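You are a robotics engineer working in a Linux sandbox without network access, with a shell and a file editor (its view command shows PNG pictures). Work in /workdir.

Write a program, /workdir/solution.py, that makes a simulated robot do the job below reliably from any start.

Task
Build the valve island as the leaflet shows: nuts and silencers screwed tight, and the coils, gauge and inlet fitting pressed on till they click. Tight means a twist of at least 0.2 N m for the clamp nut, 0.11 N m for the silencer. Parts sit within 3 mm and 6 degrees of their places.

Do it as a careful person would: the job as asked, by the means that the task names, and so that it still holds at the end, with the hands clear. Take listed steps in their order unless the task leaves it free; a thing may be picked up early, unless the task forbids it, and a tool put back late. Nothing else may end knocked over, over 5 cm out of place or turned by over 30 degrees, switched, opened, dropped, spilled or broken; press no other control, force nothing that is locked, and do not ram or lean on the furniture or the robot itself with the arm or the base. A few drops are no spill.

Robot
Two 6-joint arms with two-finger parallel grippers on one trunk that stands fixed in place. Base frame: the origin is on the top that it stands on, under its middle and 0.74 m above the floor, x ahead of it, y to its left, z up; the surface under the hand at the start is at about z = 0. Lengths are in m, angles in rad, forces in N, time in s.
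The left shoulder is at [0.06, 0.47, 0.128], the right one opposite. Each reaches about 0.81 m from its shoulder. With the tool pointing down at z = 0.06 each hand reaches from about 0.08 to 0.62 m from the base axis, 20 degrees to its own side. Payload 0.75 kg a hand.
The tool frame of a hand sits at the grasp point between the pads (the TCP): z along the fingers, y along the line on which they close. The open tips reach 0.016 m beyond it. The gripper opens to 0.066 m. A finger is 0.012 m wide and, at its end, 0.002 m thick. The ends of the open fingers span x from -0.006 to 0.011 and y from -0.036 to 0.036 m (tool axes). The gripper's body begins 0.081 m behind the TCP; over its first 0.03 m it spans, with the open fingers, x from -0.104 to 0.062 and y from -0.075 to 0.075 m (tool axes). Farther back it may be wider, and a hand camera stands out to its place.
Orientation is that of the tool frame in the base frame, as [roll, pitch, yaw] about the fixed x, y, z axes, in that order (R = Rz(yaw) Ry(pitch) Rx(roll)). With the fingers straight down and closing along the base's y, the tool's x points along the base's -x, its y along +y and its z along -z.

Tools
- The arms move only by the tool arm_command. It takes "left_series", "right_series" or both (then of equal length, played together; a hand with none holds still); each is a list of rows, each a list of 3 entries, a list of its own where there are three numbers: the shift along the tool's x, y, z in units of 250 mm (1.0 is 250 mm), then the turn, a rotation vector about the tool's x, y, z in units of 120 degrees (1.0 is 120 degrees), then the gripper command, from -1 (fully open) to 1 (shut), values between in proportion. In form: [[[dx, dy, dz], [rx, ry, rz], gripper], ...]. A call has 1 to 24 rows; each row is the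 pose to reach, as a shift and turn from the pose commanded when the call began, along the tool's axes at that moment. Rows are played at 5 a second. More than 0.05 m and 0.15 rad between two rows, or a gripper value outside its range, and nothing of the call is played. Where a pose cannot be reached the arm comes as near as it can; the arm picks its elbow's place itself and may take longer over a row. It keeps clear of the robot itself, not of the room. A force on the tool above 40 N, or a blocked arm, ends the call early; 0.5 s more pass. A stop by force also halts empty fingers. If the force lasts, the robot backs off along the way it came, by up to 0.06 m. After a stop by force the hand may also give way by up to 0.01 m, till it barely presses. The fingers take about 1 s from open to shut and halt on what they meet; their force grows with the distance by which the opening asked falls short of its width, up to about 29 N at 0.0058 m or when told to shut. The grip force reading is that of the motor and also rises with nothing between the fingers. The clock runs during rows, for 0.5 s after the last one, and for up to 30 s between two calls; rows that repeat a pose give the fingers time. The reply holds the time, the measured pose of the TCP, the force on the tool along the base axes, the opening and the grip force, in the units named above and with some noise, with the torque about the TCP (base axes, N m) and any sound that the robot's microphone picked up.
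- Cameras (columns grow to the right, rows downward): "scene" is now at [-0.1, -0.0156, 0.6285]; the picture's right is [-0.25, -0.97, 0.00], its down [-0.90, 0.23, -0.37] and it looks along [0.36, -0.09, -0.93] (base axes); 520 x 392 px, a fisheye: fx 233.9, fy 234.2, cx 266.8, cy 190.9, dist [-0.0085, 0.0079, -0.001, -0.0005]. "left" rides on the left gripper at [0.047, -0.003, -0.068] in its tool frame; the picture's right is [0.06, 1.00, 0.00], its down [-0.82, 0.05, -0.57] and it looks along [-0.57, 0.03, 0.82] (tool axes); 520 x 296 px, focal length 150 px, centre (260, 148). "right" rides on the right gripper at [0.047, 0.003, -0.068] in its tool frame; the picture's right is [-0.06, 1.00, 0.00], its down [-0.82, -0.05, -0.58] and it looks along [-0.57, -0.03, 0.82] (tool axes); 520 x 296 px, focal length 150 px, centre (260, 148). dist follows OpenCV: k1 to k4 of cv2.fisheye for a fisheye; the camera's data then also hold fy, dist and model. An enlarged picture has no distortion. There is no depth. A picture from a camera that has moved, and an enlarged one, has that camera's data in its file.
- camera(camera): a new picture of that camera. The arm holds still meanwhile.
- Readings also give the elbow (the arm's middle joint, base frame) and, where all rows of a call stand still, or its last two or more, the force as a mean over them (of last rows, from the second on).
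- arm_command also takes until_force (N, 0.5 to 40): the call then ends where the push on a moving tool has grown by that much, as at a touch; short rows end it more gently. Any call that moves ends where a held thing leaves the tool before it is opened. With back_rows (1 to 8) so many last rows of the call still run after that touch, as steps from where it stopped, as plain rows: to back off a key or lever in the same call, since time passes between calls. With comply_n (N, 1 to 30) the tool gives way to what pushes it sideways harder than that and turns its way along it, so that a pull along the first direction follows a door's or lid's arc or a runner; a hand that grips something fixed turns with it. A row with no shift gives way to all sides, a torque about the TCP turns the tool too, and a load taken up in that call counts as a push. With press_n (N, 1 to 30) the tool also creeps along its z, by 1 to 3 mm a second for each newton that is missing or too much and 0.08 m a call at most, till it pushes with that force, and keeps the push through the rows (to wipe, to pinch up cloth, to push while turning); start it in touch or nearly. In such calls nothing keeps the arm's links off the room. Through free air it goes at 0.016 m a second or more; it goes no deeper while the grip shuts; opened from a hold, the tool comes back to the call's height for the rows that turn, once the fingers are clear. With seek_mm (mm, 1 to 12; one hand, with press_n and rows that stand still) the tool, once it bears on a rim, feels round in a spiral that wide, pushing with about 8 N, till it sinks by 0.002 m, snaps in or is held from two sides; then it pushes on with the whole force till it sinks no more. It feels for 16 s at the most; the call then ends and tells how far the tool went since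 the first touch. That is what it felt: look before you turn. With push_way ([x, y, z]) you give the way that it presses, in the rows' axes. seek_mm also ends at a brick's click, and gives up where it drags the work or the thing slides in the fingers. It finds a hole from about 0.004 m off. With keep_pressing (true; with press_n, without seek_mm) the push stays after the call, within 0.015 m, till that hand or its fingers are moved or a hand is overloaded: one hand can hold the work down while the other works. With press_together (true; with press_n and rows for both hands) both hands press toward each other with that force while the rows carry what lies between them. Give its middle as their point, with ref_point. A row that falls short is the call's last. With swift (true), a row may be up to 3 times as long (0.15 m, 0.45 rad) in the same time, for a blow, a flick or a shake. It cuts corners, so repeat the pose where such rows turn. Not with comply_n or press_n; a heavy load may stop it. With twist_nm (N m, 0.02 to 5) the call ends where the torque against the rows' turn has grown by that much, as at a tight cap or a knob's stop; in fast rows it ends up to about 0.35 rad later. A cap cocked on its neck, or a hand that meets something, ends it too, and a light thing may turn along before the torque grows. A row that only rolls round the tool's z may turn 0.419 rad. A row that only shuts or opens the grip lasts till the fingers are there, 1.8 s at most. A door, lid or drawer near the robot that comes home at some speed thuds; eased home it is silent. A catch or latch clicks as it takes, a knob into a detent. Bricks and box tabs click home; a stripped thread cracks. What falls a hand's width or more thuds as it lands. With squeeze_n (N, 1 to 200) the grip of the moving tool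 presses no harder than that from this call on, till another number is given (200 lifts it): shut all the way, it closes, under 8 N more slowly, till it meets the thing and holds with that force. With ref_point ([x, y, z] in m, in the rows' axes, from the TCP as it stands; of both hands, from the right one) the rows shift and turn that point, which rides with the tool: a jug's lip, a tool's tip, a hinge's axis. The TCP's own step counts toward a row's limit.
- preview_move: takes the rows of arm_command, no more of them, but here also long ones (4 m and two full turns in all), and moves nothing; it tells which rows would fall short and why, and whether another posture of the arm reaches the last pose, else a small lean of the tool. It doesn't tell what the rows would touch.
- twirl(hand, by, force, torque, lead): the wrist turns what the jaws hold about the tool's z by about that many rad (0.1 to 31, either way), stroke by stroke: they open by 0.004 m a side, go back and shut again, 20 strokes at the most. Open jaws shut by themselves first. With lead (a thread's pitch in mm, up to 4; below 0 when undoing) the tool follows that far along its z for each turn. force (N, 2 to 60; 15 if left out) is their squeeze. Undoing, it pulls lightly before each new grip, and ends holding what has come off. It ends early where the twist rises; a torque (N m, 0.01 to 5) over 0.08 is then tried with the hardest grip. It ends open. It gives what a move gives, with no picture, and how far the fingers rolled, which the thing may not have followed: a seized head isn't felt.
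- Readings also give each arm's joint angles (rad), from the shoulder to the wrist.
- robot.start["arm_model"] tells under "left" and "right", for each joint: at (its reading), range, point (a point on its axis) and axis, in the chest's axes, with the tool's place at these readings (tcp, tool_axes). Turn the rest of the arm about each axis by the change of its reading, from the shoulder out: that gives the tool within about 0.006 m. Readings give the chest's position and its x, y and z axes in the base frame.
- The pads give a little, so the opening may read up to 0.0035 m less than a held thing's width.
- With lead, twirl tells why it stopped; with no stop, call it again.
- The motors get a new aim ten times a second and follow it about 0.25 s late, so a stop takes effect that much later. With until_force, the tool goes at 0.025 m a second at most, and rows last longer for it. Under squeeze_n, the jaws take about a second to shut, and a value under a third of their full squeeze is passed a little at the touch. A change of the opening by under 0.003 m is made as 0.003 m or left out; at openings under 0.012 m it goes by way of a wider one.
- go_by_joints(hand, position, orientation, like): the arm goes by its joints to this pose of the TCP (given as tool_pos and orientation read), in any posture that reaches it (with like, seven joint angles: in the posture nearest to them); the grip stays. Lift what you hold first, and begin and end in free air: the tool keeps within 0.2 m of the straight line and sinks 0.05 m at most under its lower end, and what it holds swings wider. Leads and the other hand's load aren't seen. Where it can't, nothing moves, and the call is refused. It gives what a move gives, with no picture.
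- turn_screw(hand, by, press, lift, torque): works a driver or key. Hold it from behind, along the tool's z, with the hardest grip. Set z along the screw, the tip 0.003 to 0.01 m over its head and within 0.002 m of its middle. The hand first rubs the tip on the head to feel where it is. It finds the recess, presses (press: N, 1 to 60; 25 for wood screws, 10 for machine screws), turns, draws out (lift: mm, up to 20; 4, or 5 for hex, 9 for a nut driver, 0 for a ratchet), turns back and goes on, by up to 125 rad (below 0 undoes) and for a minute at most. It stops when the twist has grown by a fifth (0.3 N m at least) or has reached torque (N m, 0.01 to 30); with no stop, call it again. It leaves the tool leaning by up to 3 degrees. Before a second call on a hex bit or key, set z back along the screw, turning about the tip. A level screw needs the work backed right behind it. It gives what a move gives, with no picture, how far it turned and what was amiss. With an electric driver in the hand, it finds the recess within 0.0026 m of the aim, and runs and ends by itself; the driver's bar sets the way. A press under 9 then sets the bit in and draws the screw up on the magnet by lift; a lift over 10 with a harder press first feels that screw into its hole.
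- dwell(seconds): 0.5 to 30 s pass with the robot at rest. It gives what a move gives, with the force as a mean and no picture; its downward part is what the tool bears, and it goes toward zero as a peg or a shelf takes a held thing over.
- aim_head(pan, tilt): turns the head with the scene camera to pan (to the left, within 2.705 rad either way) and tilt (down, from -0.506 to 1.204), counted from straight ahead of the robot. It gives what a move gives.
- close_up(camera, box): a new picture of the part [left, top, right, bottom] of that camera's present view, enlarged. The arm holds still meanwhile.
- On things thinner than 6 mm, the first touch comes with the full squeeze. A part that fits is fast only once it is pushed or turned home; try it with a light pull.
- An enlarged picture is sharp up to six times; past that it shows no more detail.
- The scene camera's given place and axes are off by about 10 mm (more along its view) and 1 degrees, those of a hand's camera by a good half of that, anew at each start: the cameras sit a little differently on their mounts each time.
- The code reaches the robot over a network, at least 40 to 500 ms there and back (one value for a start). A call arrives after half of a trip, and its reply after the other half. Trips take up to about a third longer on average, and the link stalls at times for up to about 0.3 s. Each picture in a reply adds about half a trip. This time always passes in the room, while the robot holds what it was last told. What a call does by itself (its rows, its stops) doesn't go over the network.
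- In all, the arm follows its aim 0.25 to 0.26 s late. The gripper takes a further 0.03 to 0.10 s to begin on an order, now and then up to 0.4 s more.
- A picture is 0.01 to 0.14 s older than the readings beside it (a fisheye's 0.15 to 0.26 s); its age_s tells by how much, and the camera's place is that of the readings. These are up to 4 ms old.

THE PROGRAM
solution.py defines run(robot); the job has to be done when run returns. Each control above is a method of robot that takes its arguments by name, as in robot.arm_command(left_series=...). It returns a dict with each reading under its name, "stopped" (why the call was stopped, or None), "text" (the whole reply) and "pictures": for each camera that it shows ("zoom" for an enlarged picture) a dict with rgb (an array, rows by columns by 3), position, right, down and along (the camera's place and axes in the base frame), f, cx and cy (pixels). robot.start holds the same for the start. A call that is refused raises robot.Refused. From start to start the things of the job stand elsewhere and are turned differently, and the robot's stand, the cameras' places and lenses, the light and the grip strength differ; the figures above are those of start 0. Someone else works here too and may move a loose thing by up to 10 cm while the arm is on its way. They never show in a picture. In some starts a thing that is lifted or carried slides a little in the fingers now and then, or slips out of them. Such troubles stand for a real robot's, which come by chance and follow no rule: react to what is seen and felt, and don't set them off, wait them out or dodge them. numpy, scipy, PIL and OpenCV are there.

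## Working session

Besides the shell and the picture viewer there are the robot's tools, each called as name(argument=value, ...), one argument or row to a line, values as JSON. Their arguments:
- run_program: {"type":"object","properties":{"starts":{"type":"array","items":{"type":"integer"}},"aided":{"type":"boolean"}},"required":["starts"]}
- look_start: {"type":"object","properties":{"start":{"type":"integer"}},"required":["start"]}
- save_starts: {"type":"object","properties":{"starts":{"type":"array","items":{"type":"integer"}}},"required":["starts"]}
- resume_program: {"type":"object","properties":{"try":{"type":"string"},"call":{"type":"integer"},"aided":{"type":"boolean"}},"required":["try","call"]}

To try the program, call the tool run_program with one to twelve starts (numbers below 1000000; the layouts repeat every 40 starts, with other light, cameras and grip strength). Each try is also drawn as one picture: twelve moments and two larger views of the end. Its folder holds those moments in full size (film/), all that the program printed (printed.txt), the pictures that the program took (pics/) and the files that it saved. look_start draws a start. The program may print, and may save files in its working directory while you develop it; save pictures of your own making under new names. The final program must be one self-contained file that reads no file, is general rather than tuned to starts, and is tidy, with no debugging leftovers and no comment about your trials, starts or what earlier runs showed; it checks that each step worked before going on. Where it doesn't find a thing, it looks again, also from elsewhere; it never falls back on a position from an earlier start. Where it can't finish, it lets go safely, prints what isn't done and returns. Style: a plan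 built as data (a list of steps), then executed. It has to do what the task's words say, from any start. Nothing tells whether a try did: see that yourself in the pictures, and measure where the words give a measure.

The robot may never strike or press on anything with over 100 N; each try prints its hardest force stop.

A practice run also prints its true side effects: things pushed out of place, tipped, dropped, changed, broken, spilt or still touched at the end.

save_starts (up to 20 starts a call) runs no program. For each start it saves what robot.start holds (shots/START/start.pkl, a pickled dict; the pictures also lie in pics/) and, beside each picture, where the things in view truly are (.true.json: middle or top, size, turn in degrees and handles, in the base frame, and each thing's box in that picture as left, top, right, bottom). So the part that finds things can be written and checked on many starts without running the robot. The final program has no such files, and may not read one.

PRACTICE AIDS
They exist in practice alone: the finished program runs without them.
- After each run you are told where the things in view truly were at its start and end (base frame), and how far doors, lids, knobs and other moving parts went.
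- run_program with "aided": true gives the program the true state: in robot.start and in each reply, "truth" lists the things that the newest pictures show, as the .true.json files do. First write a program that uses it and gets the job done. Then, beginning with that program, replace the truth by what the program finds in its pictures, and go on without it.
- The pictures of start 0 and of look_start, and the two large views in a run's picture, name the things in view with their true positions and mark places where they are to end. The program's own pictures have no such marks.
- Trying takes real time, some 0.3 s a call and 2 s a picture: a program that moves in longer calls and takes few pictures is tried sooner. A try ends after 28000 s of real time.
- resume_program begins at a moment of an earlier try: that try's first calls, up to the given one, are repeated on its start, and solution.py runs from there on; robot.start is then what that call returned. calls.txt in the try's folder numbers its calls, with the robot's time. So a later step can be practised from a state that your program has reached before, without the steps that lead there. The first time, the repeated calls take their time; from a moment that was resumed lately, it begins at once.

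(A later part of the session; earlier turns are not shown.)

```bash
cd /workdir; sed -n 565,660p runs/045_start117/log.txt | cut -c1-220; ls runs/045_start117/dbg | tail -60 | tr '\n' ' '
```

```text
[1421 1629s] at grasp [-0.84  0.75 -1.56 -0.16 -0.22  0.33] [ 0.4 -0.1  2.9]
[1422 1630s] at grasp [-0.35  0.56 -0.15 -0.17 -0.22  0.33] [0.7 0.3 2.8]
[1423 1632s] gripped 22.1 22.5 33.5
[1424 1636s] DROPPED coil [-16.65  16.45  85.27]
[1426 1639s] SETBACK test drop
[1430 1644s] island 1 0.7 1266.02 [ 0.6  -0.48  0.35] [-0.07  0.17  0.11]
[1430 1644s] seated coil 0.28 [ -0.05  -0.14   0.1   -0.25  -1.05 -82.58] [0.28 0.27 0.26 0.22 0.18 0.18 0.17]
[1430 1644s] part coil 0.83 [  0.94 -19.01 -48.2 ] low 70.92
[1463 1644s] hop coil left cost 12.72 legs 2 slant 45.0 checked 158 [ 272.27 -164.94   82.11    1.42  125.89  126.94] -> [110.  50.  -0.   0.   0. -30.]
[1467 1668s] island 1 0.71 1382.86 [ 0.53  0.6  -0.67] [0.12 0.36 0.08]
[1467 1668s] seated coil 0.21 [  0.41   0.47  -0.53  -2.26  -0.14 -90.56] [0.21 0.21 0.21 0.23 0.22 0.14 0.19]
[1467 1668s] part coil 0.57 [ 0.24 -0.29 -2.82] low 67.94
[1485 1668s] hop coil left cost 13.07 legs 2 slant 45.0 checked 57 [ 272.58 -165.23   79.13    1.52  125.43  128.12] -> [110.  50.  -0.   0.   0. -30.]
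[1488 1689s] at grasp [ 1.21 -1.37  0.04  0.34  0.27  0.15] [-1.6  3.7 -0.5]
[1489 1690s] gripped 22.1 22.5 33.1
[1493 1701s] held 0.75 [ 1.67  0.01 -1.95] [1.68 0.14 0.8 ]
[1495 1706s] lowered 1.56 [-0.7   0.11  6.9  -0.13 -0.51 -0.3 ] [-1.1  3.2  0.8]
[1496 1707s] lowered 3.2 [-0.26 -0.27  6.28 -0.23 -0.72 -0.39] [-0.2  0.3  1.4]
[1497 1708s] lowered 0.53 [-0.65  0.8   1.35 -0.3  -0.44  0.03] [-1.1 -0.2  0.7]
[1498 1710s] lowered 1.67 [-0.09  1.31  0.23 -0.47 -0.33 -0.09] [-1.8  3.4  3. ]
[1499 1711s] lowered 3.79 [ 1.87 -0.4   0.11 -0.94 -0.67  0.13] [0.1 2.7 6.9]
[1501 1716s] hop coil right cost 0.1 legs 1 slant 0.0 checked 2 [110.  50.  -0.   0.   0. -30.] -> [ 270.83 -130.75   70.06    0.      0.      0.29]
[1508 1733s] part coil 0.86 [ 1.56 -1.33  0.62] low 0.56
[1927 1733s] hop coil left cost 36.86 legs 4 slant 180.0 checked 2471 [111.59  48.77  25.86 173.81 -45.13  -0.05] -> [150.   80.   25.8   0.  180.    0. ]
[1932 1885s] part coil 0.84 [-0.32 -0.35 -0.88] low -0.93
[2258 1885s] hop coil left cost 34.37 legs 4 slant 180.0 checked 2007 [111.28  48.5   25.9  173.39 -45.23   0.01] -> [150.   80.   25.8   0.  180.    0. ]
[2260 1997s] at grasp [ 1.06 -1.65 -1.03 -0.1   0.27  0.17] [-0.8 -0.5  3.3]
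[2261 1998s] gripped 22.1 22.5 32.7
[2264 2006s] held 0.77 [ 0.11  0.13 -0.52] [-1.43 -0.47 -0.95]
[2266 2010s] lowered 0.81 [-1.3  -0.28 -8.11  0.16 -0.03 -0.37] [-0.2 -1.6  2.2]
[2267 2011s] lowered 0.73 [-1.12 -0.18 -5.8   0.16 -0.03 -0.38] [-0.5 -1.5  1.3]
[2268 2012s] lowered 0.84 [ 0.67 -0.49 -3.7   0.16 -0.03 -0.28] [ 0.2 -1.2  1.8]
[2269 2013s] lowered 0.65 [ 0.44 -0.68 -1.3   0.15 -0.04 -0.29] [-0.4 -1.1  2. ]
[2270 2014s] lowered 0.98 [ 0.32 -0.56  0.6   0.27 -0.05 -0.41] [-0.3  1.   5.1]
[2271 2016s] lowered 3.09 [ 0.32 -0.56  0.7   0.27 -0.05 -0.41] [-1.6  2.5  9.9]
[2414 2021s] hop coil left cost 25.07 legs 3 slant 135.0 checked 974 [150.   80.   25.8   0.  180.    0. ] -> [ 101.17  -93.55   11.15  110.4    29.58 -110.4 ]
[2417 2076s] part coil 0.7 [-0.49 -0.33 -2.13] low -2.4
[2519 2076s] hop coil left cost 24.57 legs 3 slant 135.0 checked 667 [149.08  79.84  26.05   0.91 178.09  -1.13] -> [ 101.17  -93.55   11.15  110.4    29.58 -110.4 ]
[2522 2117s] at grasp [ 0.85  1.65  0.11  0.06 -0.14  0.15] [ 1.4 -0.2  3.6]
[2523 2119s] gripped 22.1 22.5 32.7
[2527 2129s] held 0.74 [ 0.78  0.04 -0.35] [-1.17 -0.6  -0.39]
[2529 2134s] lowered 2.9 [-9.29  1.41  0.18 -0.16 -0.23  0.51] [ 0.2 -3.2 -2.5]
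[2530 2136s] lowered -0.88 [-3.07  0.17  0.02 -0.3   0.01  0.21] [-1.7  1.7  1. ]
[2531 2137s] lowered 1.2 [-2.67  0.14 -0.02 -0.09  0.01  0.3 ] [-0.1  0.7  1.6]
[2532 2138s] lowered 0.96 [ 0.06 -0.32  0.03 -0.02  0.02  0.22] [-0.4  4.6  2. ]
[2533 2140s] lowered 3.26 [ 0.29  0.4   0.65 -0.03 -0.2   0.35] [-0.9  5.4  6.2]
[2560 2144s] hop coil right cost 12.16 legs 2 slant 45.0 checked 91 [ 101.17  -93.55   11.15  110.4    29.58 -110.4 ] -> [150. -80.  -0.   0.   0.  30.]
[2565 2167s] part coil 0.95 [-1.98  0.39  0.84] low 0.72
[2589 2167s] hop coil right cost 12.31 legs 2 slant 45.0 checked 77 [  99.33  -93.4    11.3   111.27   28.15 -110.73] -> [150. -80.  -0.   0.   0.  30.]
[2592 2182s] at grasp [-0.12 -0.76  0.4   0.19  0.11  0.15] [-1.  1.  2.]
[2593 2183s] gripped 22.1 22.5 32.6
[2595 2192s]    > arm_command {} heard: thud | stopped in row 12 (right hand): the held thing left the tool
[2595 2192s] SETBACK the right arm was stopped: stopped in row 12 (right hand): the held thing left the tool; the commanded pose is now the measured one
[2598 2197s] carry_on the coil is not where it was
[2610 2206s] survey [] missing [] strays [[0.255, -0.071, 0.0]]
[2731 2206s] hop coil left cost 21.32 legs 3 slant 90.0 checked 465 [149.   156.6   11.4  -67.59  70.94  68.7 ] -> [148.83  23.55  11.15 -23.51  87.75  23.51]
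[2734 2257s] part coil 0.89 [0.13 0.01 0.73] low 0.86
[2735 2257s] neighbours 1 0.46 532.22 [-2.07 -0.48 -0.78] [-0.13 -0.   -0.01]
[2856 2257s] hop coil left cost 21.25 legs 3 slant 90.0 checked 465 [148.99 156.61  11.15 -67.27  70.06  67.71] -> [148.83  23.55  11.15 -23.51  87.75  23.51]
[2858 2300s] at grasp [-0.87 -0.1  -1.48 -0.13 -0.15 -0.19] [ 0.8 -1.6  2.9]
[2859 2302s] at grasp [-0.67  0.   -0.48 -0.14 -0.15 -0.19] [ 0.2 -1.1  2.6]
[2860 2303s] gripped 22.1 22.5 32.8
[2862 2308s] held 0.79 [-0.43 -0.06  0.02] [-1.02 -1.89 -0.48]
[2864 2312s] lowered -0.67 [-4.55  0.22  0.17  0.28 -0.1   0.25] [-0.5  0.4  2.5]
[2865 2313s] lowered 0.51 [-3.53 -0.85 -0.33  0.63  0.11 -0.05] [ 0.8 -0.6  2. ]
[2866 2314s] lowered 0.55 [-1.32 -0.46 -0.13  0.73  0.11  0.17] [0.3 0.8 0.8]
[2867 2316s] lowered 2.01 [-0.53 -0.78 -0.4   0.73  0.11 -0.06] [-0.7 -2.4  5.2]
[2890 2320s] hop coil left cost 12.23 legs 2 slant 45.0 checked 83 [148.83  23.55  11.15 -23.51  87.75  23.51] -> [ 110.   50.   -0.   -0.   -0. -120.]
[2893 2336s] part coil 0.65 [-0.28 -2.56  0.17] low -2.86
[2947 2336s] hop coil right cost 19.18 legs 2 slant 45.0 checked 224 [170.83  33.7   12.26  15.63 -81.16  30.52] -> [ 150.  -80.   -0.   -0.   -0. -150.]
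[2952 2368s] part coil 0.88 [-0.01  1.72 -2.4 ] low 0.07
[2989 2368s] hop coil right cost 16.61 legs 2 slant 45.0 checked 138 [171.04  35.33  11.29  21.34 -86.3   23.35] -> [ 150.  -80.   -0.   -0.   -0. -150.]
[2992 2387s] at grasp [-0.08  0.76 -0.34  0.06  0.18  0.01] [ 0.1 -0.8  2.7]
[2993 2389s] gripped 22.1 22.5 32.9
[2996 2399s] held 0.54 [-0.45  0.65 -0.6 ] [ 0.23 -4.03  0.6 ]
[2998 2403s] lowered 0.58 [-0.33 -1.21  6.77  0.2   0.3   0.34] [0.5 0.6 1.5]
[2999 2404s] lowered 0.55 [-0.31 -0.63  4.31  0.2   0.33  0.28] [-0.6  1.7  1.6]
[3000 2406s] lowered -0.39 [-0.32 -0.28  0.92  0.43  0.21  0.31] [-0.2 -1.4  2.2]
[3001 2407s] lowered 1.93 [-0.77 -0.69  0.83  0.27  0.42  0.37] [-0.1 -1.5  4.7]
[3002 2408s] lowered 4.13 [-1.41 -1.72  0.63 -0.01  0.68  0.51] [-0.4 -5.6 10.5]
[3004 2413s] hop coil right cost 0.14 legs 1 slant 0.0 checked 3 [ 150.  -80.   -0.   -0.   -0. -150.] -> [ 270.83 -130.75   70.06    0.      0.    -89.71]
[3007 2421s] part coil 0.88 [0.86 2.73 0.57] low 0.49
[3155 2421s] hop coil right cost 27.43 legs 3 slant 135.0 checked 1075 [150.98 -77.19  25.88 173.58  47.    -0.96] -> [ 101.17  -93.55   11.15  110.4    29.58 -110.4 ]
[3158 2477s] part coil 0.74 [0.02 0.15 3.17] low 3.24
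[3295 2477s] hop coil right cost 25.44 legs 3 slant 135.0 checked 843 [150.85 -77.09  25.82 173.6   47.08   0.16] -> [ 161.17   73.55   11.15 -110.4    29.58  110.4 ]
[3298 2527s] at grasp [ 0.48  0.32  0.06 -0.23 -0.11 -0.57] [-0.4  0.5  3.4]
[3299 2528s] gripped 22.1 22.5 32.9
[3302 2536s] held 0.71 [-1.55  0.59  1.17] [-0.44 -1.21 -0.05]
[3304 2539s] lowered -0.06 [-5.63 -0.42 -0.55 -0.08  0.08  0.24] [0.  0.4 2.1]
[3305 2540s] lowered -0.23 [-3.13  0.71 -0.27 -0.21  0.08  0.25] [ 0.5 -2.   1.7]
[3306 2542s] lowered -0.11 [-0.89  0.64  0.56 -0.16 -0.21  0.26] [-3.  -6.4  1.1]
[3307 2543s] lowered 2.04 [-0.71  0.02  0.54 -0.15 -0.1   0.02] [-1.3 -2.4  3.5]
[3308 2545s] lowered 4.28 [-0.6  -0.8   0.35 -0.01 -0.23 -0.18] [-2.4 -2.8  6. ]
[3310 2549s] FAILED 15 coil
[3312 2556s] saved real 2011 cpu 140
[3312 2556s] STEP 16 coil
1298_160_island.jpg 1356_161_island.jpg 1356_162_seated.jpg 1359_163_island.jpg 1359_164_seated.jpg 1378_165_island.jpg 1378_166_seated.jpg 1381_167_coil.jpg 1387_168_held.jpg 1387_169_island.jpg 1393_170_held.jpg 1394_171_island.jpg 1409_172_held.jpg 1410_173_island.jpg 1417_174_island.jpg 1417_175_seated.jpg 1419_176_coil.jpg 1430_177_island.jpg 1430_178_seated.jpg 1430_179_coil.jpg 1467_180_island.jpg 1467_181_seated.jpg 1467_182_coil.jpg 1493_183_held.jpg 1508_184_coil.jpg 1932_185_coil.jpg 2264_186_held.jpg 2417_187_coil.jpg 2527_188_held.jpg 2565_189_coil.jpg 2610_190_survey.jpg 2734_191_coil.jpg 2735_192_near.jpg 2862_193_held.jpg 2893_194_coil.jpg 2952_195_coil.jpg 2996_196_held.jpg 3007_197_coil.jpg 3158_198_coil.jpg 3302_199_held.jpg 3348_200_coil.jpg 3372_201_held.jpg 3386_202_coil.jpg 3392_203_held.jpg 3392_204_island.jpg 3396_205_held.jpg 3396_206_island.jpg 3406_207_held.jpg 3406_208_island.jpg 3412_209_island.jpg 3412_210_seated.jpg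 3415_211_coil.jpg 3423_212_held.jpg 3424_213_island.jpg 3427_214_held.jpg 3428_215_island.jpg 3436_216_held.jpg 3436_217_island.jpg 3442_218_island.jpg 3442_219_seated.jpg 
```

```bash
cd /workdir; cat src/30_parts.py
```

```text
# ---------------------------------------------------------------- the things of the job
# The manifold's frame: x to the right as seen from its label, y to the rear, origin on its top face.

STATIONS = (-60, -20, 20, 60)
STUDS = ((-92, -14), (92, -14))
REAR_PORTS = ((-138, 18), (138, 18))
FRONT_PORTS = ((-138, -19), (138, -19))
HOLDER_HOLES = ((-75, 4.9), (-25, 4.9), (25, 4.15), (75, 4.15))
MANIFOLD_TOP, RACK_TOP, HOLDER_TOP = 32, 14, 18


def manifold_shape():
    s = Shape(4).box((311.4, 69.3), -26, 0, STEEL).box((355, 70), -MANIFOLD_TOP, -26, BLACK)
    s.edge[s.edge[:, 2] < -MM, 12] = 0      # its lower edges lie in shadow
    for rear, front, stud in zip(REAR_PORTS, FRONT_PORTS, STUDS):
        s.disc(5.5, 0, STEEL, rear).disc(4.7, 0, STEEL, front).round(2.8, 0, 61, STEEL, stud)
    for bolt in itertools.product((-168, 168), (-22, 22)):
        s.hull(cuboid((-5, 5), (-5, 5), (-26, -21)) + (*bolt, 0))
    for x in STATIONS:
        for y in (-10, 0, 10):
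            s.disc(2.5, 0, BLACK, (x, y))
        for y in (-21, 21):
            s.round(2.9, 0, 16.5, STEEL, (x, y), rims=(True, False)).round(2.9, 16.5, 18, STEEL, (x, y), 2.2, (False, True))
    return s


def holder_shape():
    s = Shape(4).box((196, 36.4), -HOLDER_TOP, 0, BLACK)
    for x, radius in HOLDER_HOLES:
        s.disc(radius, 0, BLACK, (x, 0))
    return with_tabs(s, 29, -HOLDER_TOP)


def rack_shape():
    return with_tabs(Shape(4).box((178, 42), -RACK_TOP, 0, BLACK), 32, -RACK_TOP)


def with_tabs(shape, y, z):
    for side in (-1, 1):
        shape.box((22, 22), z, z + 3, STEEL, (0, side * y)).round(5, z + 3, z + 7, STEEL, (0, side * y))
    return shape


def valve_shape(paint):
    return (Shape(2.5).box((23.5, 57), 0, 31.9, paint).round(4.4, 32, 53.4, BRASS, (0, 15), rims=(True, False))
            .round(4.4, 53.4, 55, BRASS, (0, 15), tip=3, rims=(False, True)))


def plate_shape(size, height, paint, holes, step):
    s = Shape(step).box(size, 0, height, paint)
    for at, radius in holes:
        s.disc(radius, height, BLACK, at).disc(radius, 0, BLACK, at, -EZ)
    return s


def seal_shape():
    holes = [((0, y), 2.7) for y in (-10, 0, 10)] + [((0, y), 3.4) for y in (-21, 21)]
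    return plate_shape((24, 56), 6, GREEN, holes, 2.2)


def bar_shape():
    s = plate_shape((207.4, 17.7), 10, STEEL, [((x, 0), 3.75) for x, _ in STUDS], 2.2)
    s.edge[np.abs(s.edge[:, 3]) < 0.999, 12] *= 3       # only its ends and holes tell where it is along its length
    return s


def coil_shape():
    return (Shape().box((22.3, 22.3), 0, 25.2, BLACK).round(7.6, 25.2, 25.8, STEEL, rims=(False, True))
            .disc(4.7, 25.8, BLACK).disc(4.8, 0, BLACK, up=-EZ))


def nut_shape():
    return (Shape().round(8, 0, 5, BRASS, rims=(True, False)).polygon(12, 13, 5, 15, BRASS)
            .disc(3.25, 15, BLACK).disc(3.25, 0, BLACK, up=-EZ))


def gauge_shape():
    return (Shape(rolls=True).round(3.8, 0, 12, STEEL, rims=(True, False)).round(6.6, 12, 20.7, BRASS, rims=(True, False))
            .round(16, 20.7, 35.1, BLACK).round(14.15, 35.1, 36.1, STEEL, rims=(False, True)).disc(1.55, 36.8, BLACK))


def fitting_shape():
    return (Shape(1.5, rolls=True).round(3.85, 0, 11, STEEL, rims=(True, False)).polygon(6, 8.5, 11, 19.4, STEEL)
            .round(7.16, 19.4, 29.5, STEEL, rims=(False, False)).round(7.3, 29.5, 33.2, BLUE).disc(4, 33.2, BLACK))


def silencer_shape():
    return (Shape(1.8, rolls=True).round(3.95, 0, 2.8, BRASS, rims=(True, False))
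            .round(4.6, 2.8, 8, BRASS, rims=(False, False)).polygon(6, 11, 8, 16, BRASS)
            .round(9, 16, 44.1, SINTER, rims=(False, False)).round(9, 44.1, 47.5, SINTER, tip=7, rims=(False, True))
            .disc(9.1, 16, SINTER))


def pinches(points, axes, width, depths, cost=0.0, slants=range(0, 360, 15)):
    """Ways to hold a part: a point of it between the pads, the closing axis, the width, the point's z in the tool."""
    return [(np.array(point) * MM, axis, width * MM, depth * MM, cost + 0.1 * i + 0.25 * k, np.multiply(slants, DEG))
            for i, point in enumerate(points) for axis in axes for k, depth in enumerate(depths)]


@dataclass(eq=False)
class Kind:
    """A sort of part. Its frame has z up as it is installed, and the origin under its middle."""
    name: str
    shape: Shape
    paint: int          # the colour by which it is first noticed
    rests: list         # directions of its own that may point down when it lies still; the usual one first
    holds: list
    turns: int = 1      # it looks the same after this share of a turn about z
    flips: bool = False  # it is the same upside down
    dial: bool = False  # its needle, which points along x, tells how it is turned
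    slim: bool = False  # it tips in the fingers when its end is dragged
    eyelets: tuple = ()  # the holes of a long part

    def __post_init__(self):
        self.cloud = self.shape.cloud
        self.corners = self.cloud[ConvexHull(self.cloud).vertices]
        self.centre = EZ * self.cloud[:, 2].max() / 2
        self.radius = np.linalg.norm(self.corners - self.centre, axis=1).max()
        self.area = self.shape.skin[self.shape.skin[:, 7] == self.paint, 6].sum() / 6
        flips = [np.eye(4)] + [pose(rot(EX * np.pi), 2 * self.centre)] * self.flips
        self.symmetries = [spin(2 * np.pi * k / self.turns) @ F for F in flips for k in range(1 if self.dial else self.turns)]

    def resting(self, down, yaw, spot):
        """Its pose when it rests with that direction down and its middle over the spot."""
        down = unit(np.asarray(down, float))
        R = rot(EZ * yaw) @ (rot(EX * np.pi) if down[2] > 0.999 else swing(down, -EZ))
        height = ((self.corners - self.centre) @ down).max()
        return pose(R, np.asarray(spot) + EZ * height - R @ self.centre)

    def lowest(self, T):
        """The height of what it rests on; the corners of a hexagon on a round body do not count."""
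        return apply(T, self.corners)[:, 2].min() + 1.2 * MM * (self.turns == 6 and abs(T[2, 2]) < 0.5)

    def face_up(self, T):
        """The same pose, told the right way up where the part is alike on both faces."""
        return T @ self.symmetries[self.turns] if self.flips and T[2, 2] < 0 else T

    def nearest(self, T, to):
        """Of the poses that look like T, the one turned least from another."""
        return max((T @ S for S in self.symmetries), key=lambda U: np.trace(U[:3, :3].T @ to[:3, :3]))


ALL_ROUND, ABOUT_X, FLATS = circle(12)[:6], circle(24)[[0, 1, -1]], circle(12, np.pi / 12)[:6]
VALVE_RESTS = [-EZ, EX, -EX, EY, -EY, (0, -0.49, 0.87)]
VALVE_HOLDS = (pinches([(0, y, 22) for y in (0, 7, -7, 14)], [EX], 24, (4, 11))
               + pinches([(0, 0, 22)], [EY], 58, (4, 11), 1.5) + pinches([(0, -12, 16)], [EZ], 32, (7, 11), 1.0))
KINDS = {k.name: k for k in (
    Kind("blue valve", valve_shape(BLUE), BLUE, VALVE_RESTS, VALVE_HOLDS),
    Kind("red valve", valve_shape(RED), RED, VALVE_RESTS, VALVE_HOLDS),
    Kind("silver valve", valve_shape(STEEL), STEEL, VALVE_RESTS, VALVE_HOLDS),
    Kind("seal plate", seal_shape(), GREEN, [-EZ, EX],
         pinches([(0, y, 3) for y in (0, 8, -8, 15, -15)], [EX], 24, (13.2, 14.5)) + pinches([(0, 0, 3)], [EY], 56, (13.2,), 1.5)
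         + pinches([(0, 0, 3)], [EZ], 6, (7,), 1.0), 2, True),
    Kind("clamp bar", bar_shape(), STEEL, [-EZ, EY],
         pinches([(x, 0, 5) for x in (0, 12, -12)], [EY], 18, (12.6, 14))
         + pinches([(x, 0, 5) for x in (38, -38)], [EY], 18, (12.6, 14), 1.5) + pinches([(0, 0, 5)], [EZ], 10, (9,), 1.0),
         2, True, eyelets=tuple((x * MM, 0, 5 * MM) for x, _ in STUDS)),
    Kind("clamp nut", nut_shape(), BRASS, [-EZ, EZ, FLATS[0]],
         pinches([(0, 0, 10)], FLATS, 25.1, (11.5, 13)) + pinches([(0, 0, 7.5)], FLATS, 25.1, (12.5,), 2, range(105, 256, 15)), 12),
    Kind("coil", coil_shape(), BLACK, [-EZ, EZ, EX], pinches([(0, 0, 17), (0, 0, 9)], [EX, EY], 22.5, (7.5, 11)), 4),
    Kind("silencer", silencer_shape(), SINTER, [EY, EZ],
         pinches([(0, 0, 33), (0, 0, 24)], ALL_ROUND, 18, (4, 8, 11)) + pinches([(0, 0, 12)], ABOUT_X, 20, (9, 11), 2)
         + pinches([(0, 0, 33), (0, 0, 24)], ABOUT_X[1:], 18, (11,), 1) + pinches([(0, 0, 1.5)], [EX], 9, (9,), 4)
         + pinches([(0, 0, 23.7)], [EZ], 47.5, (11,), 6), 6),
    Kind("gauge", gauge_shape(), BLACK, [-EZ, EZ, EY, (0, 0.85, -0.52)],
         pinches([(0, 0, 28)], ALL_ROUND, 32, (6, 10)) + pinches([(0, 0, 28)], circle(36)[:18], 32, (11, 14), 0.3, [0])
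         + pinches([(0, 0, 18)], [EZ], 36, (11,), 6), 24, dial=True),
    Kind("inlet fitting", fitting_shape(), BLUE, [EY, -EZ, EZ],
         pinches([(0, 0, 26)], ALL_ROUND, 14, (7, 10, 12)) + pinches([(0, 0, 26)], ABOUT_X[1:], 14, (12,), 1)
         + pinches([(0, 0, 26)], circle(24)[:12], 14, (9, 12), 0.2, [0])
         + pinches([(0, 0, 4)], [EX], 7.8, (10.5,), 4) + pinches([(0, 0, 16.6)], [EZ], 33, (11.5,), 6), 6, slim=True),
)}
MANIFOLD, HOLDER, RACK = manifold_shape(), holder_shape(), rack_shape()
LEDGES = [Shape().box((10, 56), -MANIFOLD_TOP, -26, BLACK, (x, 0)) for x in (-166, 166)]     # the ends of the manifold's foot


@dataclass(eq=False)
class Part:
    """One real part and where it is believed to be."""
    kind: Kind
    T: np.ndarray
    score: float = 1.0
    fast: bool = False      # it is fast on the manifold, so that it cannot be lifted
    turned: float = 0.0     # how far it has been screwed on
    noticed: np.ndarray = None      # where it was first seen, as long as no hand has held it

    @property
    def middle(self):
        return apply(self.T, self.kind.centre)

    @property
    def on_manifold(self):
        return self.fast or self.kind.lowest(self.T) > 0.025

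    @property
    def face(self):
        """The level direction in which a flat part faces while it stands on its edge on the bench; else zero."""
        return unit(self.T[:3, 2] * (1, 1, 0)) * (self.kind.flips and abs(self.T[2, 2]) < 0.7 and not self.on_manifold)


@dataclass(frozen=True)
class Step:
    """A part to install: its seat on the manifold (mm), the way it slides to it, and how it is made fast."""
    part: str
    seat: tuple
    slide: float
    finish: str = "lay"     # "lay", "press" or "screw"
    yaw: float = 0.0
    torque: float = 0.0     # the least twist that counts as tight
    thread: float = 0.0     # the share of the slide that it has to be screwed
    in_port: bool = False   # it can stand in its port while the hand takes a new hold
    turns: float = np.inf   # it is screwed on no farther than this for now
    again: bool = False     # it is on its seat from an earlier step

    @property
    def kind(self):
        return KINDS[self.part]

    @property
    def T(self):
        return shift(*np.multiply(self.seat, MM)) @ spin(self.yaw * DEG)


LEFT_NUT, RIGHT_NUT = (Step("clamp nut", (*stud, 48), 13, "screw", torque=0.2, thread=6.5) for stud in STUDS)
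PLAN = (
    [Step("silencer", (*port, -8), 8, "screw", torque=0.11, thread=7, in_port=True) for port in REAR_PORTS]
    + [Step("seal plate", (x, 0, 0), 18) for x in STATIONS]
    + [Step(f"{colour} valve", (x, 0, 6), 12) for colour, x in zip(("blue", "red", "blue", "silver"), STATIONS)]
    + [Step("clamp bar", (0, -14, 38), 23)]
    + [replace(LEFT_NUT, turns=5.3), RIGHT_NUT, replace(LEFT_NUT, again=True)]     # one tight nut alone would tilt the bar
    + [Step("coil", (x, 15, 38), 23, "press") for x in STATIONS]
    + [Step("gauge", (*FRONT_PORTS[0], -12), 12, "press", yaw=225, in_port=True),
       Step("inlet fitting", (*FRONT_PORTS[1], -11), 11, "press", yaw=90)]
)
```

```bash
cd /workdir; cat w/sh.py; python3 - <<'E'
from PIL import Image
import glob
for n in ['1430_179_coil','1467_182_coil','2893_194_coil','2952_195_coil','2734_191_coil']:
    print(n, Image.open(f'runs/045_start117/dbg/{n}.jpg').size)
E
```

```text
import sys,glob,re,os
from PIL import Image
# sh.py RUNPREFIX cols scale regex [from to]
run=sorted(glob.glob(f'/workdir/runs/{sys.argv[1]}*'))[0]; cols=int(sys.argv[2]); sc=float(sys.argv[3])
fs=[f for f in sorted(glob.glob(run+'/dbg/*.jpg')) if re.search(sys.argv[4],os.path.basename(f)) and (len(sys.argv)<6 or int(sys.argv[5])<=int(os.path.basename(f)[:4])<=int(sys.argv[6]))][:24]
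if os.path.exists('/workdir/w/c.png'): os.remove('/workdir/w/c.png')
ims=[Image.open(f) for f in fs]; ims=[i.resize((int(i.width*sc),int(i.height*sc)),Image.LANCZOS) for i in ims]
w=max(i.width for i in ims); h=max(i.height for i in ims); W=Image.new('RGB',(w*cols,h*((len(ims)+cols-1)//cols)))
for k,i in enumerate(ims): W.paste(i,((k%cols)*w,(k//cols)*h))
W.save('/workdir/w/c.png'); print(len(ims))
1430_179_coil (520, 296)
1467_182_coil (520, 296)
2893_194_coil (520, 296)
2952_195_coil (520, 296)
2734_191_coil (520, 296)
```

```bash
cd /workdir; cat src/80_observer.py
```

```text
# ---------------------------------------------------------------- looking around

HEAD_TILT = 1.1
SURVEY_TILES = [(xs, (y - 0.2, y + 0.2)) for xs in ((-0.04, 0.35), (0.32, 0.74)) for y in (0.19, -0.19, 0.57, -0.57)]
STUDY_VIEWS = (     # how far from the manifold's middle, lean, roll, opening
    (0.03, -0.2, 0.0, 0.066), (0.05, 0.1, 1.0, 0.066), (0.06, -0.1, -1.3, 0.03),
    (0.08, 0.15, -2.2, 0.066), (-0.04, 0.3, 0.0, 0.045), (0.0, -0.2, 2.0, 0.03))
NO_LOAD = np.zeros((0, 3))


def fisheye_pixels(picture, points):
    local = apply(inv(camera_pose(picture)), points)
    radius = np.hypot(local[:, 0], local[:, 1]) + 1e-9
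    angle = np.arctan2(radius, local[:, 2])
    angle = angle * np.polyval([*picture["dist"][::-1], 1], angle ** 2)
    return local[:, :2] * (angle / radius)[:, None] * (picture["f"], picture["fy"]) + (picture["cx"], picture["cy"])


def slid(T):
    """Poses along the length of a part."""
    return [T @ shift(x) for x in np.linspace(-0.014, 0.014, 9)]


class Observer:
    """Keeps the picture of the bench up to date."""

    def __init__(self, robot):
        self.link = Link(robot)
        self.arms = [Arm(self.link, side) for side in SHOULDERS]
        self.bench = Bench()
        self.pan, self.head_correction, self.head_eye = 0.0, np.eye(4), np.array([-0.1, 0, 0.63])

    def park(self, arm):
        T = pose(pointing_down(0), arm.shoulder + (0.22, 0, 0.21))
        if gap(arm.tool, T)[0] > 0.04:
            known = self.bench.manifold is not None
            arm.run(safe_way(arm, self.bench, T, NO_LOAD) if known else [arm.solve(T)])

    def travel(self, arm, T, load=NO_LOAD):
        for other in self.arms:
            if other is not arm:
                self.park(other)
        for slack in (-1, 0.03):
            if gap(arm.tool, T)[0] > slack:
                arm.run(safe_way(arm, self.bench, T, load), hold=1)
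        for slack in (3 * MM, 5 * MM, 7 * MM):
            if slack < gap(arm.tool, T)[0] < 0.06:
                arm.line(T, hold=1)
        if gap(arm.tool, T)[0] > 15 * MM:
            raise Setback(f"the {arm.side} arm does not get there")

    def head_views(self, pan):
        for arm in self.arms:
            self.park(arm)
        self.link.call("aim_head", pan=pan, tilt=HEAD_TILT)
        whole, views = self.link.picture("scene"), []
        limit = np.array(whole["rgb"].shape[1::-1])
        for xs, ys in SURVEY_TILES:
            uv = fisheye_pixels(whole, cuboid(xs, ys, (0,)))
            picture = self.link.picture("scene", (*np.maximum(uv.min(0), 0), *np.minimum(uv.max(0), limit)))
            views.append(View.of(picture, self.link.gains["scene"], camera_pose(picture)))
        return views

    def prepare(self):
        """Finds the fixtures, learns the arms' errors from them, and finds the parts."""
        for pan in (0.0, 0.3, -0.3):
            views = self.head_views(pan)
            seen = self.bench.find_fixtures(plan_view(views))
            if seen is not None:
                break
        else:
            raise Setback("the manifold is not in sight")
        self.pan = pan
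        self.bench.find_leaflet(plan_view(views))
        for arm in self.arms:
            self.study(arm)
        self.head_correction = self.bench.manifold @ inv(seen)
        self.survey(views)

    def survey(self, views=None):
        """Brings the list of loose parts up to date from the head camera."""
        bench = self.bench
        plan = plan_view([view.at(self.head_correction @ view.T) for view in views or self.head_views(self.pan)])
        bench.strays, self.head_eye = [], plan.eye
        bench.loose = [part for part in bench.loose if self.still_there(plan, part)]
        bench.strays = bench.find_parts(plan, plan, [piece for arm in self.arms for piece in arm.pieces()])
        DEV.show("survey", plan, Shape.union(bench.members()), Fit(np.eye(4), len(bench.loose)))  #dev
        DEV.say("survey", [(p.kind.name, round(float(p.score), 2)) for p in bench.loose if p.score < .6], "missing", [k.name for k, n in bench.missing().items() if n > 0], "strays", np.round(bench.strays, 3).tolist())  #dev

    def still_there(self, plan, part):
        kind = part.kind
        blockers = self.bench.solids(part.middle, 0.07 + kind.radius, part)
        fit = locate([plan], kind.shape, kind.centre, [part.T], 0.012, grain_for(kind), ON_SUPPORT, blockers, 1, 1.2)
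        return fit.score > LEAST_SCORE

    def search(self, kind, last_seen):
        """Looks for a missing part with the head, then from close by: at likely places first, then all over."""
        bench, missing = self.bench, self.bench.missing()[kind]
        self.survey()
        places = [*bench.strays, last_seen, *apply(bench.manifold, cuboid((-0.32, -0.1, 0.1, 0.32), (0.05 * np.sign(bench.manifold[0, 1]),), (0,)))]
        places += [shoulder + 0.16 * unit((shoulder - self.head_eye) * (1, 1, 0)) for shoulder in SHOULDERS.values()]
        if not any(part.kind is kind for part in bench.loose):
            places += sorted(cuboid((0.08, 0.24, 0.4, 0.56), np.linspace(-0.64, 0.64, 9), (0,)), key=lambda p: norm(p - last_seen))
        for place in places:
            if bench.missing()[kind] < max(missing, 1) and any(part.kind is kind for part in bench.loose):
                return
            self.inspect(place * (1, 1, 0))
        bench.refuted = []

    def inspect(self, place):
        """Looks for the missing parts around a place with a hand's camera."""
        bench, around = self.bench, Surroundings(self.bench)
        choices = [(arm, self.view_pose(arm, place, lean, roll, 0.24), abs(lean) + 0.3 * abs(roll))
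                   for arm in self.arms for lean in (-0.7, -0.4, 0, 0.3, 0.6) for roll in (0, -1.5, 1.5)]
        solids, spots = bench.solids(place, 0.2), place + cuboid(*[np.linspace(-0.08, 0.08, 17)] * 2, (0.006,))
        spots = spots[distance_to(solids, spots) > 3 * MM]
        weights = 1 + 10 * hidden(solids, self.head_eye, spots)
        costs = [cost + arm.effort(T) + 5 * norm(arm.shoulder - T[:3, 3])
                 + 8 * weights @ hidden(solids, (T @ arm.mount())[:3, 3], spots) / (weights.sum() + 1) for arm, T, cost in choices]
        for arm, T, _ in (choices[k] for k in np.argsort(costs) if np.isfinite(costs[k])):
            if min(around.palm_room(T), around.arm_room(arm, T), around.finger_room(T, FULL_OPENING)) > 0.02:
                arm.grip = FULL_OPENING
                self.travel(arm, T)
                view = arm.look(ball(place, 0.1))
                bench.strays = [stray for stray in bench.strays if norm(stray - place) > 0.03]
                bench.find_parts(plan_view([view]), view, arm.pieces()[:2])
                DEV.show("inspect", view, Shape.union(bench.members()), Fit(np.eye(4), len(bench.loose)))  #dev
                return

    @staticmethod
    def view_pose(arm, spot, lean, roll, height):
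        """A tool pose, within reach if possible, in which the camera sees a spot from a height above it."""
        outward = arm.outward(shift(*spot))[0]
        R = pointing_down(np.arctan2(outward[1], outward[0]), lean) @ rot(EZ * roll)
        sight = R @ unit(arm.mount()[:3, 2] + 2.5 * EZ)
        T = pose(R, spot + sight * height / sight[2] - R @ arm.mount()[:3, 3])
        while not np.isfinite(arm.effort(T)) and arm.outward(T)[1] > 0.3:
            T = shift(*(-0.02 * outward)) @ T
        return T

    def study(self, arm):
        """Looks at the manifold from several sides to learn how the arm and its camera truly stand."""
        for along, lean, roll, opening in STUDY_VIEWS:
            spot = self.bench.manifold[:3, 3] + unit(arm.shoulder * EY) * along
            arm.grip = opening
            arm.run([arm.solve(self.view_pose(arm, spot, lean, roll, 0.215))], hold=4)
            self.learn(arm, arm.look())
        arm.grip = FULL_OPENING
        self.park(arm)

    def learn(self, arm, view):
        arm.study_fingers(view)
        fit = search_island(view, self.bench.island(), self.bench.manifold, arm.fingers(view))
        DEV.raw("study", [view], fit, arm.fingers(view), installed=[], prior=self.bench.manifold, pivot=np.zeros(3))  #dev
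        DEV.show("study", view, MANIFOLD, fit, arm.fingers(view))  #dev
        if fit.edges > 0.72 and fit.seen > 300:
            arm.note(view, fit, np.zeros(3))
        self.bench.manifold = calibrate(self.arms, self.bench.manifold)

    def sight_island(self, arm, view, near, blockers):
        """The manifold's pose as this hand's camera has it, most exact near a point."""
        T, shape = self.bench.manifold, self.bench.island()
        pivot, blockers = apply(inv(T), near), np.concatenate([blockers, arm.fingers(view)])
        spread, views = [0.003] * 3 + [0.5 * DEG] * 3, [view]
        fit = refine(views, shape, arm.drift @ T, (3, 2.2, 1.4, 0.9, 0.6), spread, blockers, pivot, T)
        if fit.seen < 600:
            views.append(arm.look().at(view.T))
            fit = refine(views, shape, arm.drift @ T, (4, 3, 2, 1.2, 0.7), spread, blockers, pivot, T)
        if fit.edges < 0.7:
            starts = [shift(*step) @ T for step in ball(np.zeros(3), 4 * MM)]
            fits = [refine(views, shape, U, (4, 3, 2, 1.2, 0.7), spread, blockers, pivot, T) for U in starts]
            fit = max(fits + [fit], key=lambda f: f.edges)
        DEV.raw("island", views, fit, blockers, installed=[(p.kind.name, p.T) for p in self.bench.installed], prior=T, pivot=pivot)  #dev
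        DEV.show("island", view, shape, fit, blockers)  #dev
        DEV.say("island", len(views), fit.edges, fit.seen, (apply(fit.T, pivot) - near) / MM, rotvec(fit.T @ inv(T)) / DEG)  #dev
        if fit.edges < 0.45 or fit.edges * fit.seen < 60:
            raise Setback("the manifold is not seen well enough")
        arm.drift = fit.T @ inv(T)
        return fit.T

    def sight_loose(self, arm, part, step):
        """Looks at a part and notes where it is; returns its pose as this hand's camera has it, or None if it is gone."""
        kind, seat = part.kind, self.bench.manifold @ step.T
        if norm(part.middle - apply(seat, kind.centre)) < step.slide * MM + 0.035:
            view = arm.look(ball(apply(seat, kind.centre), min(kind.radius, 0.06) + 0.035))
            self.sight_island(arm, view, seat[:3, 3], moved_solids(kind.shape.solid, seat))
            fit = self.sight_seated(arm, view.at(inv(arm.drift) @ view.T), part, step)
            if fit.score < LEAST_SCORE - 0.05:
                return None
            upright = fit.T[2, 2] > np.cos(20 * DEG) and norm((fit.T - seat)[:2, 3]) < 6 * MM
            part.T, part.fast = fit.T, part.fast and (upright or step.thread > 0)
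            return arm.drift @ fit.T
        fit = self.sight_part(arm, arm.look(ball(part.middle, kind.radius + 0.018)), part)
        if fit.score < LEAST_SCORE:
            self.bench.refuted.append((kind, part.middle))
            return None
        T = inv(self.sight_neighbours(arm, part, fit.T)) @ fit.T
        part.T = shift(z=min(np.subtract(self.bench.floors_for(part), kind.lowest(T)), key=abs)) @ T
        return fit.T

    def sight_seated(self, arm, view, part, step):
        """Finds a part on its seat or part way down to it, else anywhere close by."""
        kind, seat = part.kind, self.bench.manifold @ step.T
        blockers = np.concatenate([self.bench.solids(seat[:3, 3], 0.12 + kind.radius, part), arm.fingers(view)])
        turns = np.arange(3 if 4 < kind.turns < 24 else 1) * 2 * np.pi / kind.turns / 3
        spread = [0.5 * MM, 0.5 * MM, 2 * MM, 1.5 * DEG, 1.5 * DEG, 1 if kind.turns > 2 else 1.5 * DEG]
        fits = [refine([view], kind.shape, shift(z=height * MM) @ seat @ spin(turn), (2.2, 1.5, 1, 0.6), spread, blockers, kind.centre)
                for height in np.arange(0, step.slide + 1, 3.5) for turn in turns]
        fit = max(fits, key=lambda f: f.score - 2.5 * abs(apply(f.T, kind.centre)[2] - part.middle[2]))
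        fit.T = read_dial(view, kind, kind.face_up(kind.nearest(fit.T, part.T)))
        DEV.raw("result", [view], fit, blockers, kind=kind.name, seat=step.T, prior=seat)  #dev
        DEV.show("seated", view, kind.shape, fit, blockers)  #dev
        DEV.say("seated", kind.name, fit.score, DEV.mmdeg(inv(seat) @ fit.T), np.round([f.score for f in fits], 2))  #dev
        if fit.score < 0.7:
            other = self.sight_part(arm, view, part)
            fit = other if other.score > fit.score + 0.06 else fit
        return fit

    def sight_neighbours(self, arm, part, seen):
        """How far off this hand's camera has the things that stand close to a part, which it sees at a pose."""
        kind, outline = part.kind, apply(part.T, part.kind.corners)
        things = self.bench.fixtures() + [(p.kind.shape, p.T) for p in self.bench.loose if p is not part]
        close = [(shape, T) for shape, T in things if distance_to(shape.solid, apply(inv(T), outline)).min() < 0.035]
        if not close:
            return np.eye(4)
        view, shape, spread = arm.look(), Shape.union(close), [0.008, 0.008, 0.004, DEG, DEG, 1.5 * DEG]
        blockers = np.concatenate([arm.fingers(view), moved_solids(kind.shape.solid, seen)])
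        starts = [shift(*(apply(seen, kind.centre) - part.middle) * share) for share in (0, 1)]
        fit = max((refine([view], shape, T, (5, 3.5, 2.5, 1.6, 1.1), spread, blockers, part.middle) for T in starts), key=lambda f: f.edges)
        DEV.show("near", view, shape, fit, blockers)  #dev
        DEV.say("neighbours", len(close), fit.edges, fit.seen, (apply(fit.T, part.middle) - part.middle) / MM, rotvec(fit.T) / DEG)  #dev
        return fit.T if fit.edges > 0.5 and fit.seen > 60 else np.eye(4)

    def sight_part(self, arm, view, part):
        """Finds a loose part again close to where it should be."""
        kind, middle = part.kind, part.middle
        blockers = np.concatenate([self.bench.solids(middle, 0.12 + kind.radius, part), arm.fingers(view)])
        spread = [0.02, 0.02, 3 * MM, 2 * DEG, 2 * DEG, 1]
        poses = [shift(*middle) @ spin(k * 8 * DEG) @ shift(*-middle) @ part.T for k in (0, -1, 1)]
        floors = self.bench.floors_for(part)

        def grounded(fit):
            return fit if np.abs(np.subtract(floors, kind.lowest(fit.T))).min() < 0.014 else Fit(part.T, 0.0)

        fit = grounded(locate([view], kind.shape, kind.centre, poses, 0.014, grain_for(kind), spread, blockers, 3))
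        for (search, enough), floor in itertools.product(((locate_resting, 0.8), (locate_tumbled, 0.7)), floors):
            if fit.score < (enough if floor == floors[0] else 0.6) and (search is locate_resting or fit.score > 0.3):
                pixel = view.project(middle + EZ * (floor - kind.lowest(part.T)))
                other = grounded(search([view], kind, pixel, floor, 0.02, blockers))
                fit = other if other.score > fit.score + 0.02 else fit
        if kind.eyelets and fit.score > 0.4:
            fit.T = self.sight_eyelets(arm, view, kind, slid(fit.T), spread, blockers, kind.centre).T
        views = [view]  #dev
        fit.T = read_dial(view, kind, kind.face_up(kind.nearest(fit.T, part.T)))
        DEV.raw("part", views, fit, blockers, kind=kind.name, prior=part.T)  #dev
        DEV.show(kind.name, views[-1], kind.shape, fit, blockers)  #dev
        DEV.say("part", kind.name, fit.score, (apply(fit.T, kind.centre) - middle) / MM, "low", kind.lowest(fit.T) / MM)  #dev
        return fit

    def sight_held(self, arm, view, hold, borne):
        """Measures anew how the part sits between the fingers; borne tells that it is down at its spot."""
        kind, view, fingers = hold.part.kind, view.at(arm.mount()), finger_solids(arm.opening + 0.001)
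        tipped = self.sight_tipped(arm, view, hold, fingers, (0.12 if borne else 0.6) * MM) if kind.eyelets else None
        if tipped is not None and (borne or tipped.score > 0.86):
            hold.T = tipped.T
            return
        spread, pivot = [4 * MM, 1 * MM, 4 * MM, 2 * DEG, 6 * DEG, 4 * DEG], apply(inv(hold.T), EZ * 0.008)
        sight = unit(apply(hold.T, pivot) - view.eye)

        def merit(fit):     # a pose that shows few edges is borne out more easily
            return fit.score + 0.2 * np.log(fit.seen + 1) - 0.12 * np.arccos(min(fit.T[:3, 2] @ hold.T[:3, 2], 1))

        starts = [hold.T @ spin(turn * DEG) for turn in ((0, 20, -20) if kind.turns == 6 and not borne else (0,))]
        fit = max((refine([view], kind.shape, T, (2.5, 1.8, 1.2, 0.8, 0.5, 0.4), spread, fingers, pivot) for T in starts), key=merit)
        for enough, turns in ((0.82, range(-30, 31, 6)), (0.58, [*range(-78, -30, 6), *range(36, 79, 6)])):
            if fit.score < enough:
                poses = [shift(*(sight * depth + EZ * 0.008)) @ spin(turn * DEG, EY) @ shift(z=-0.008) @ hold.T
                         for depth in (-0.005, 0, 0.005) for turn in turns]
                other = locate([view], kind.shape, pivot, poses, 0.012, 0.7 * MM, spread, fingers, 4, 0.4, sight)
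                fit = other if merit(other) > merit(fit) + 0.02 else fit
        if kind.eyelets and fit.score > 0.4:
            fit = max(self.sight_eyelets(arm, view, kind, slid(fit.T), spread, fingers, pivot), tipped, key=lambda f: f.score + 0.04 * (f is tipped))
        views = [view]  #dev
        DEV.raw("held", views, fit, fingers, kind=kind.name, prior=hold.T, opening=arm.opening)  #dev
        DEV.show("held", views[-1], kind.shape, fit, fingers)  #dev
        DEV.say("held", fit.score, (apply(fit.T, pivot) - apply(hold.T, pivot)) / MM, rotvec(fit.T @ inv(hold.T)) / DEG)  #dev
        if borne and kind.turns == 6:       # its corners do not stand out against the manifold
            fit.T[:3, :3] = swing(hold.T[:3, 2], fit.T[:3, 2]) @ hold.T[:3, :3]
        if fit.score > 0.45:
            hold.T = read_dial(view, kind, kind.nearest(fit.T, hold.T))

    def sight_tipped(self, arm, view, hold, fingers, play):
        """Fits a long part that may have tipped about the middle of the pads."""
        pads = shift(PAD_MIDDLE, 0, apply(hold.T, hold.part.kind.centre)[2])
        guesses = [pads @ spin(turn * DEG, EY) @ inv(pads) @ hold.T for turn in np.linspace(-10.5, 10.5, 15)]
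        spread = [play, 0.5 * MM, play, 2 * DEG, 1.5 * DEG, 2 * DEG]
        return self.sight_eyelets(arm, view, hold.part.kind, guesses, spread, fingers, apply(inv(hold.T), pads[:3, 3]))

    @staticmethod
    def sight_eyelets(arm, view, kind, guesses, spread, blockers, pivot):
        """The fit of a long part that enlarged pictures of its holes bear out best; the middle guess is the likeliest."""
        likeliest, wide = guesses[len(guesses) // 2], View.of(arm.lens, np.ones(3), view.T)
        holes, to_base = apply(likeliest, np.array(kind.eyelets)), arm.tool @ arm.mount() @ inv(view.T)
        zooms = [arm.look(apply(to_base, ball(hole, 0.025))).at(view.T) for hole in holes if wide.shows(wide.project(hole), -5)]

        def fitted(guess):
            T = refine([view] + zooms, kind.shape, guess, (2.6, 2, 1.4, 0.9, 0.6), spread, blockers, pivot).T
            checks = [judge(picture, T, *visible(kind.shape, T, picture, blockers), apply(T, pivot)) for picture in [view] + zooms * 2]
            return Fit(T, np.mean([check.edges * ramp(check.seen, 20, 80) for check in checks]))

        fits = [fitted(guess) for guess in guesses]
        fit = max(fits, key=lambda f: f.score - 0.05 * ramp(norm(apply(f.T, kind.eyelets[0]) - holes[0]), 2 * MM, 6 * MM))
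        DEV.say("eyelet", np.round([100 * f.score for f in fits]).astype(int), fit.score, DEV.mmdeg(inv(likeliest) @ fit.T))  #dev
        DEV.raw("eyelet", [view] + zooms, fit, blockers, prior=likeliest)  #dev
        DEV.show("eyelet", (zooms or [view])[-1], kind.shape, fit, blockers)  #dev
        return fit
```

```bash
cd /workdir; python3 w/sh.py 045_start117 2 1.4 '(1430_179|1467_182|2893_194|2952_195|2734_191|1508_184)'
```

```text
6
```

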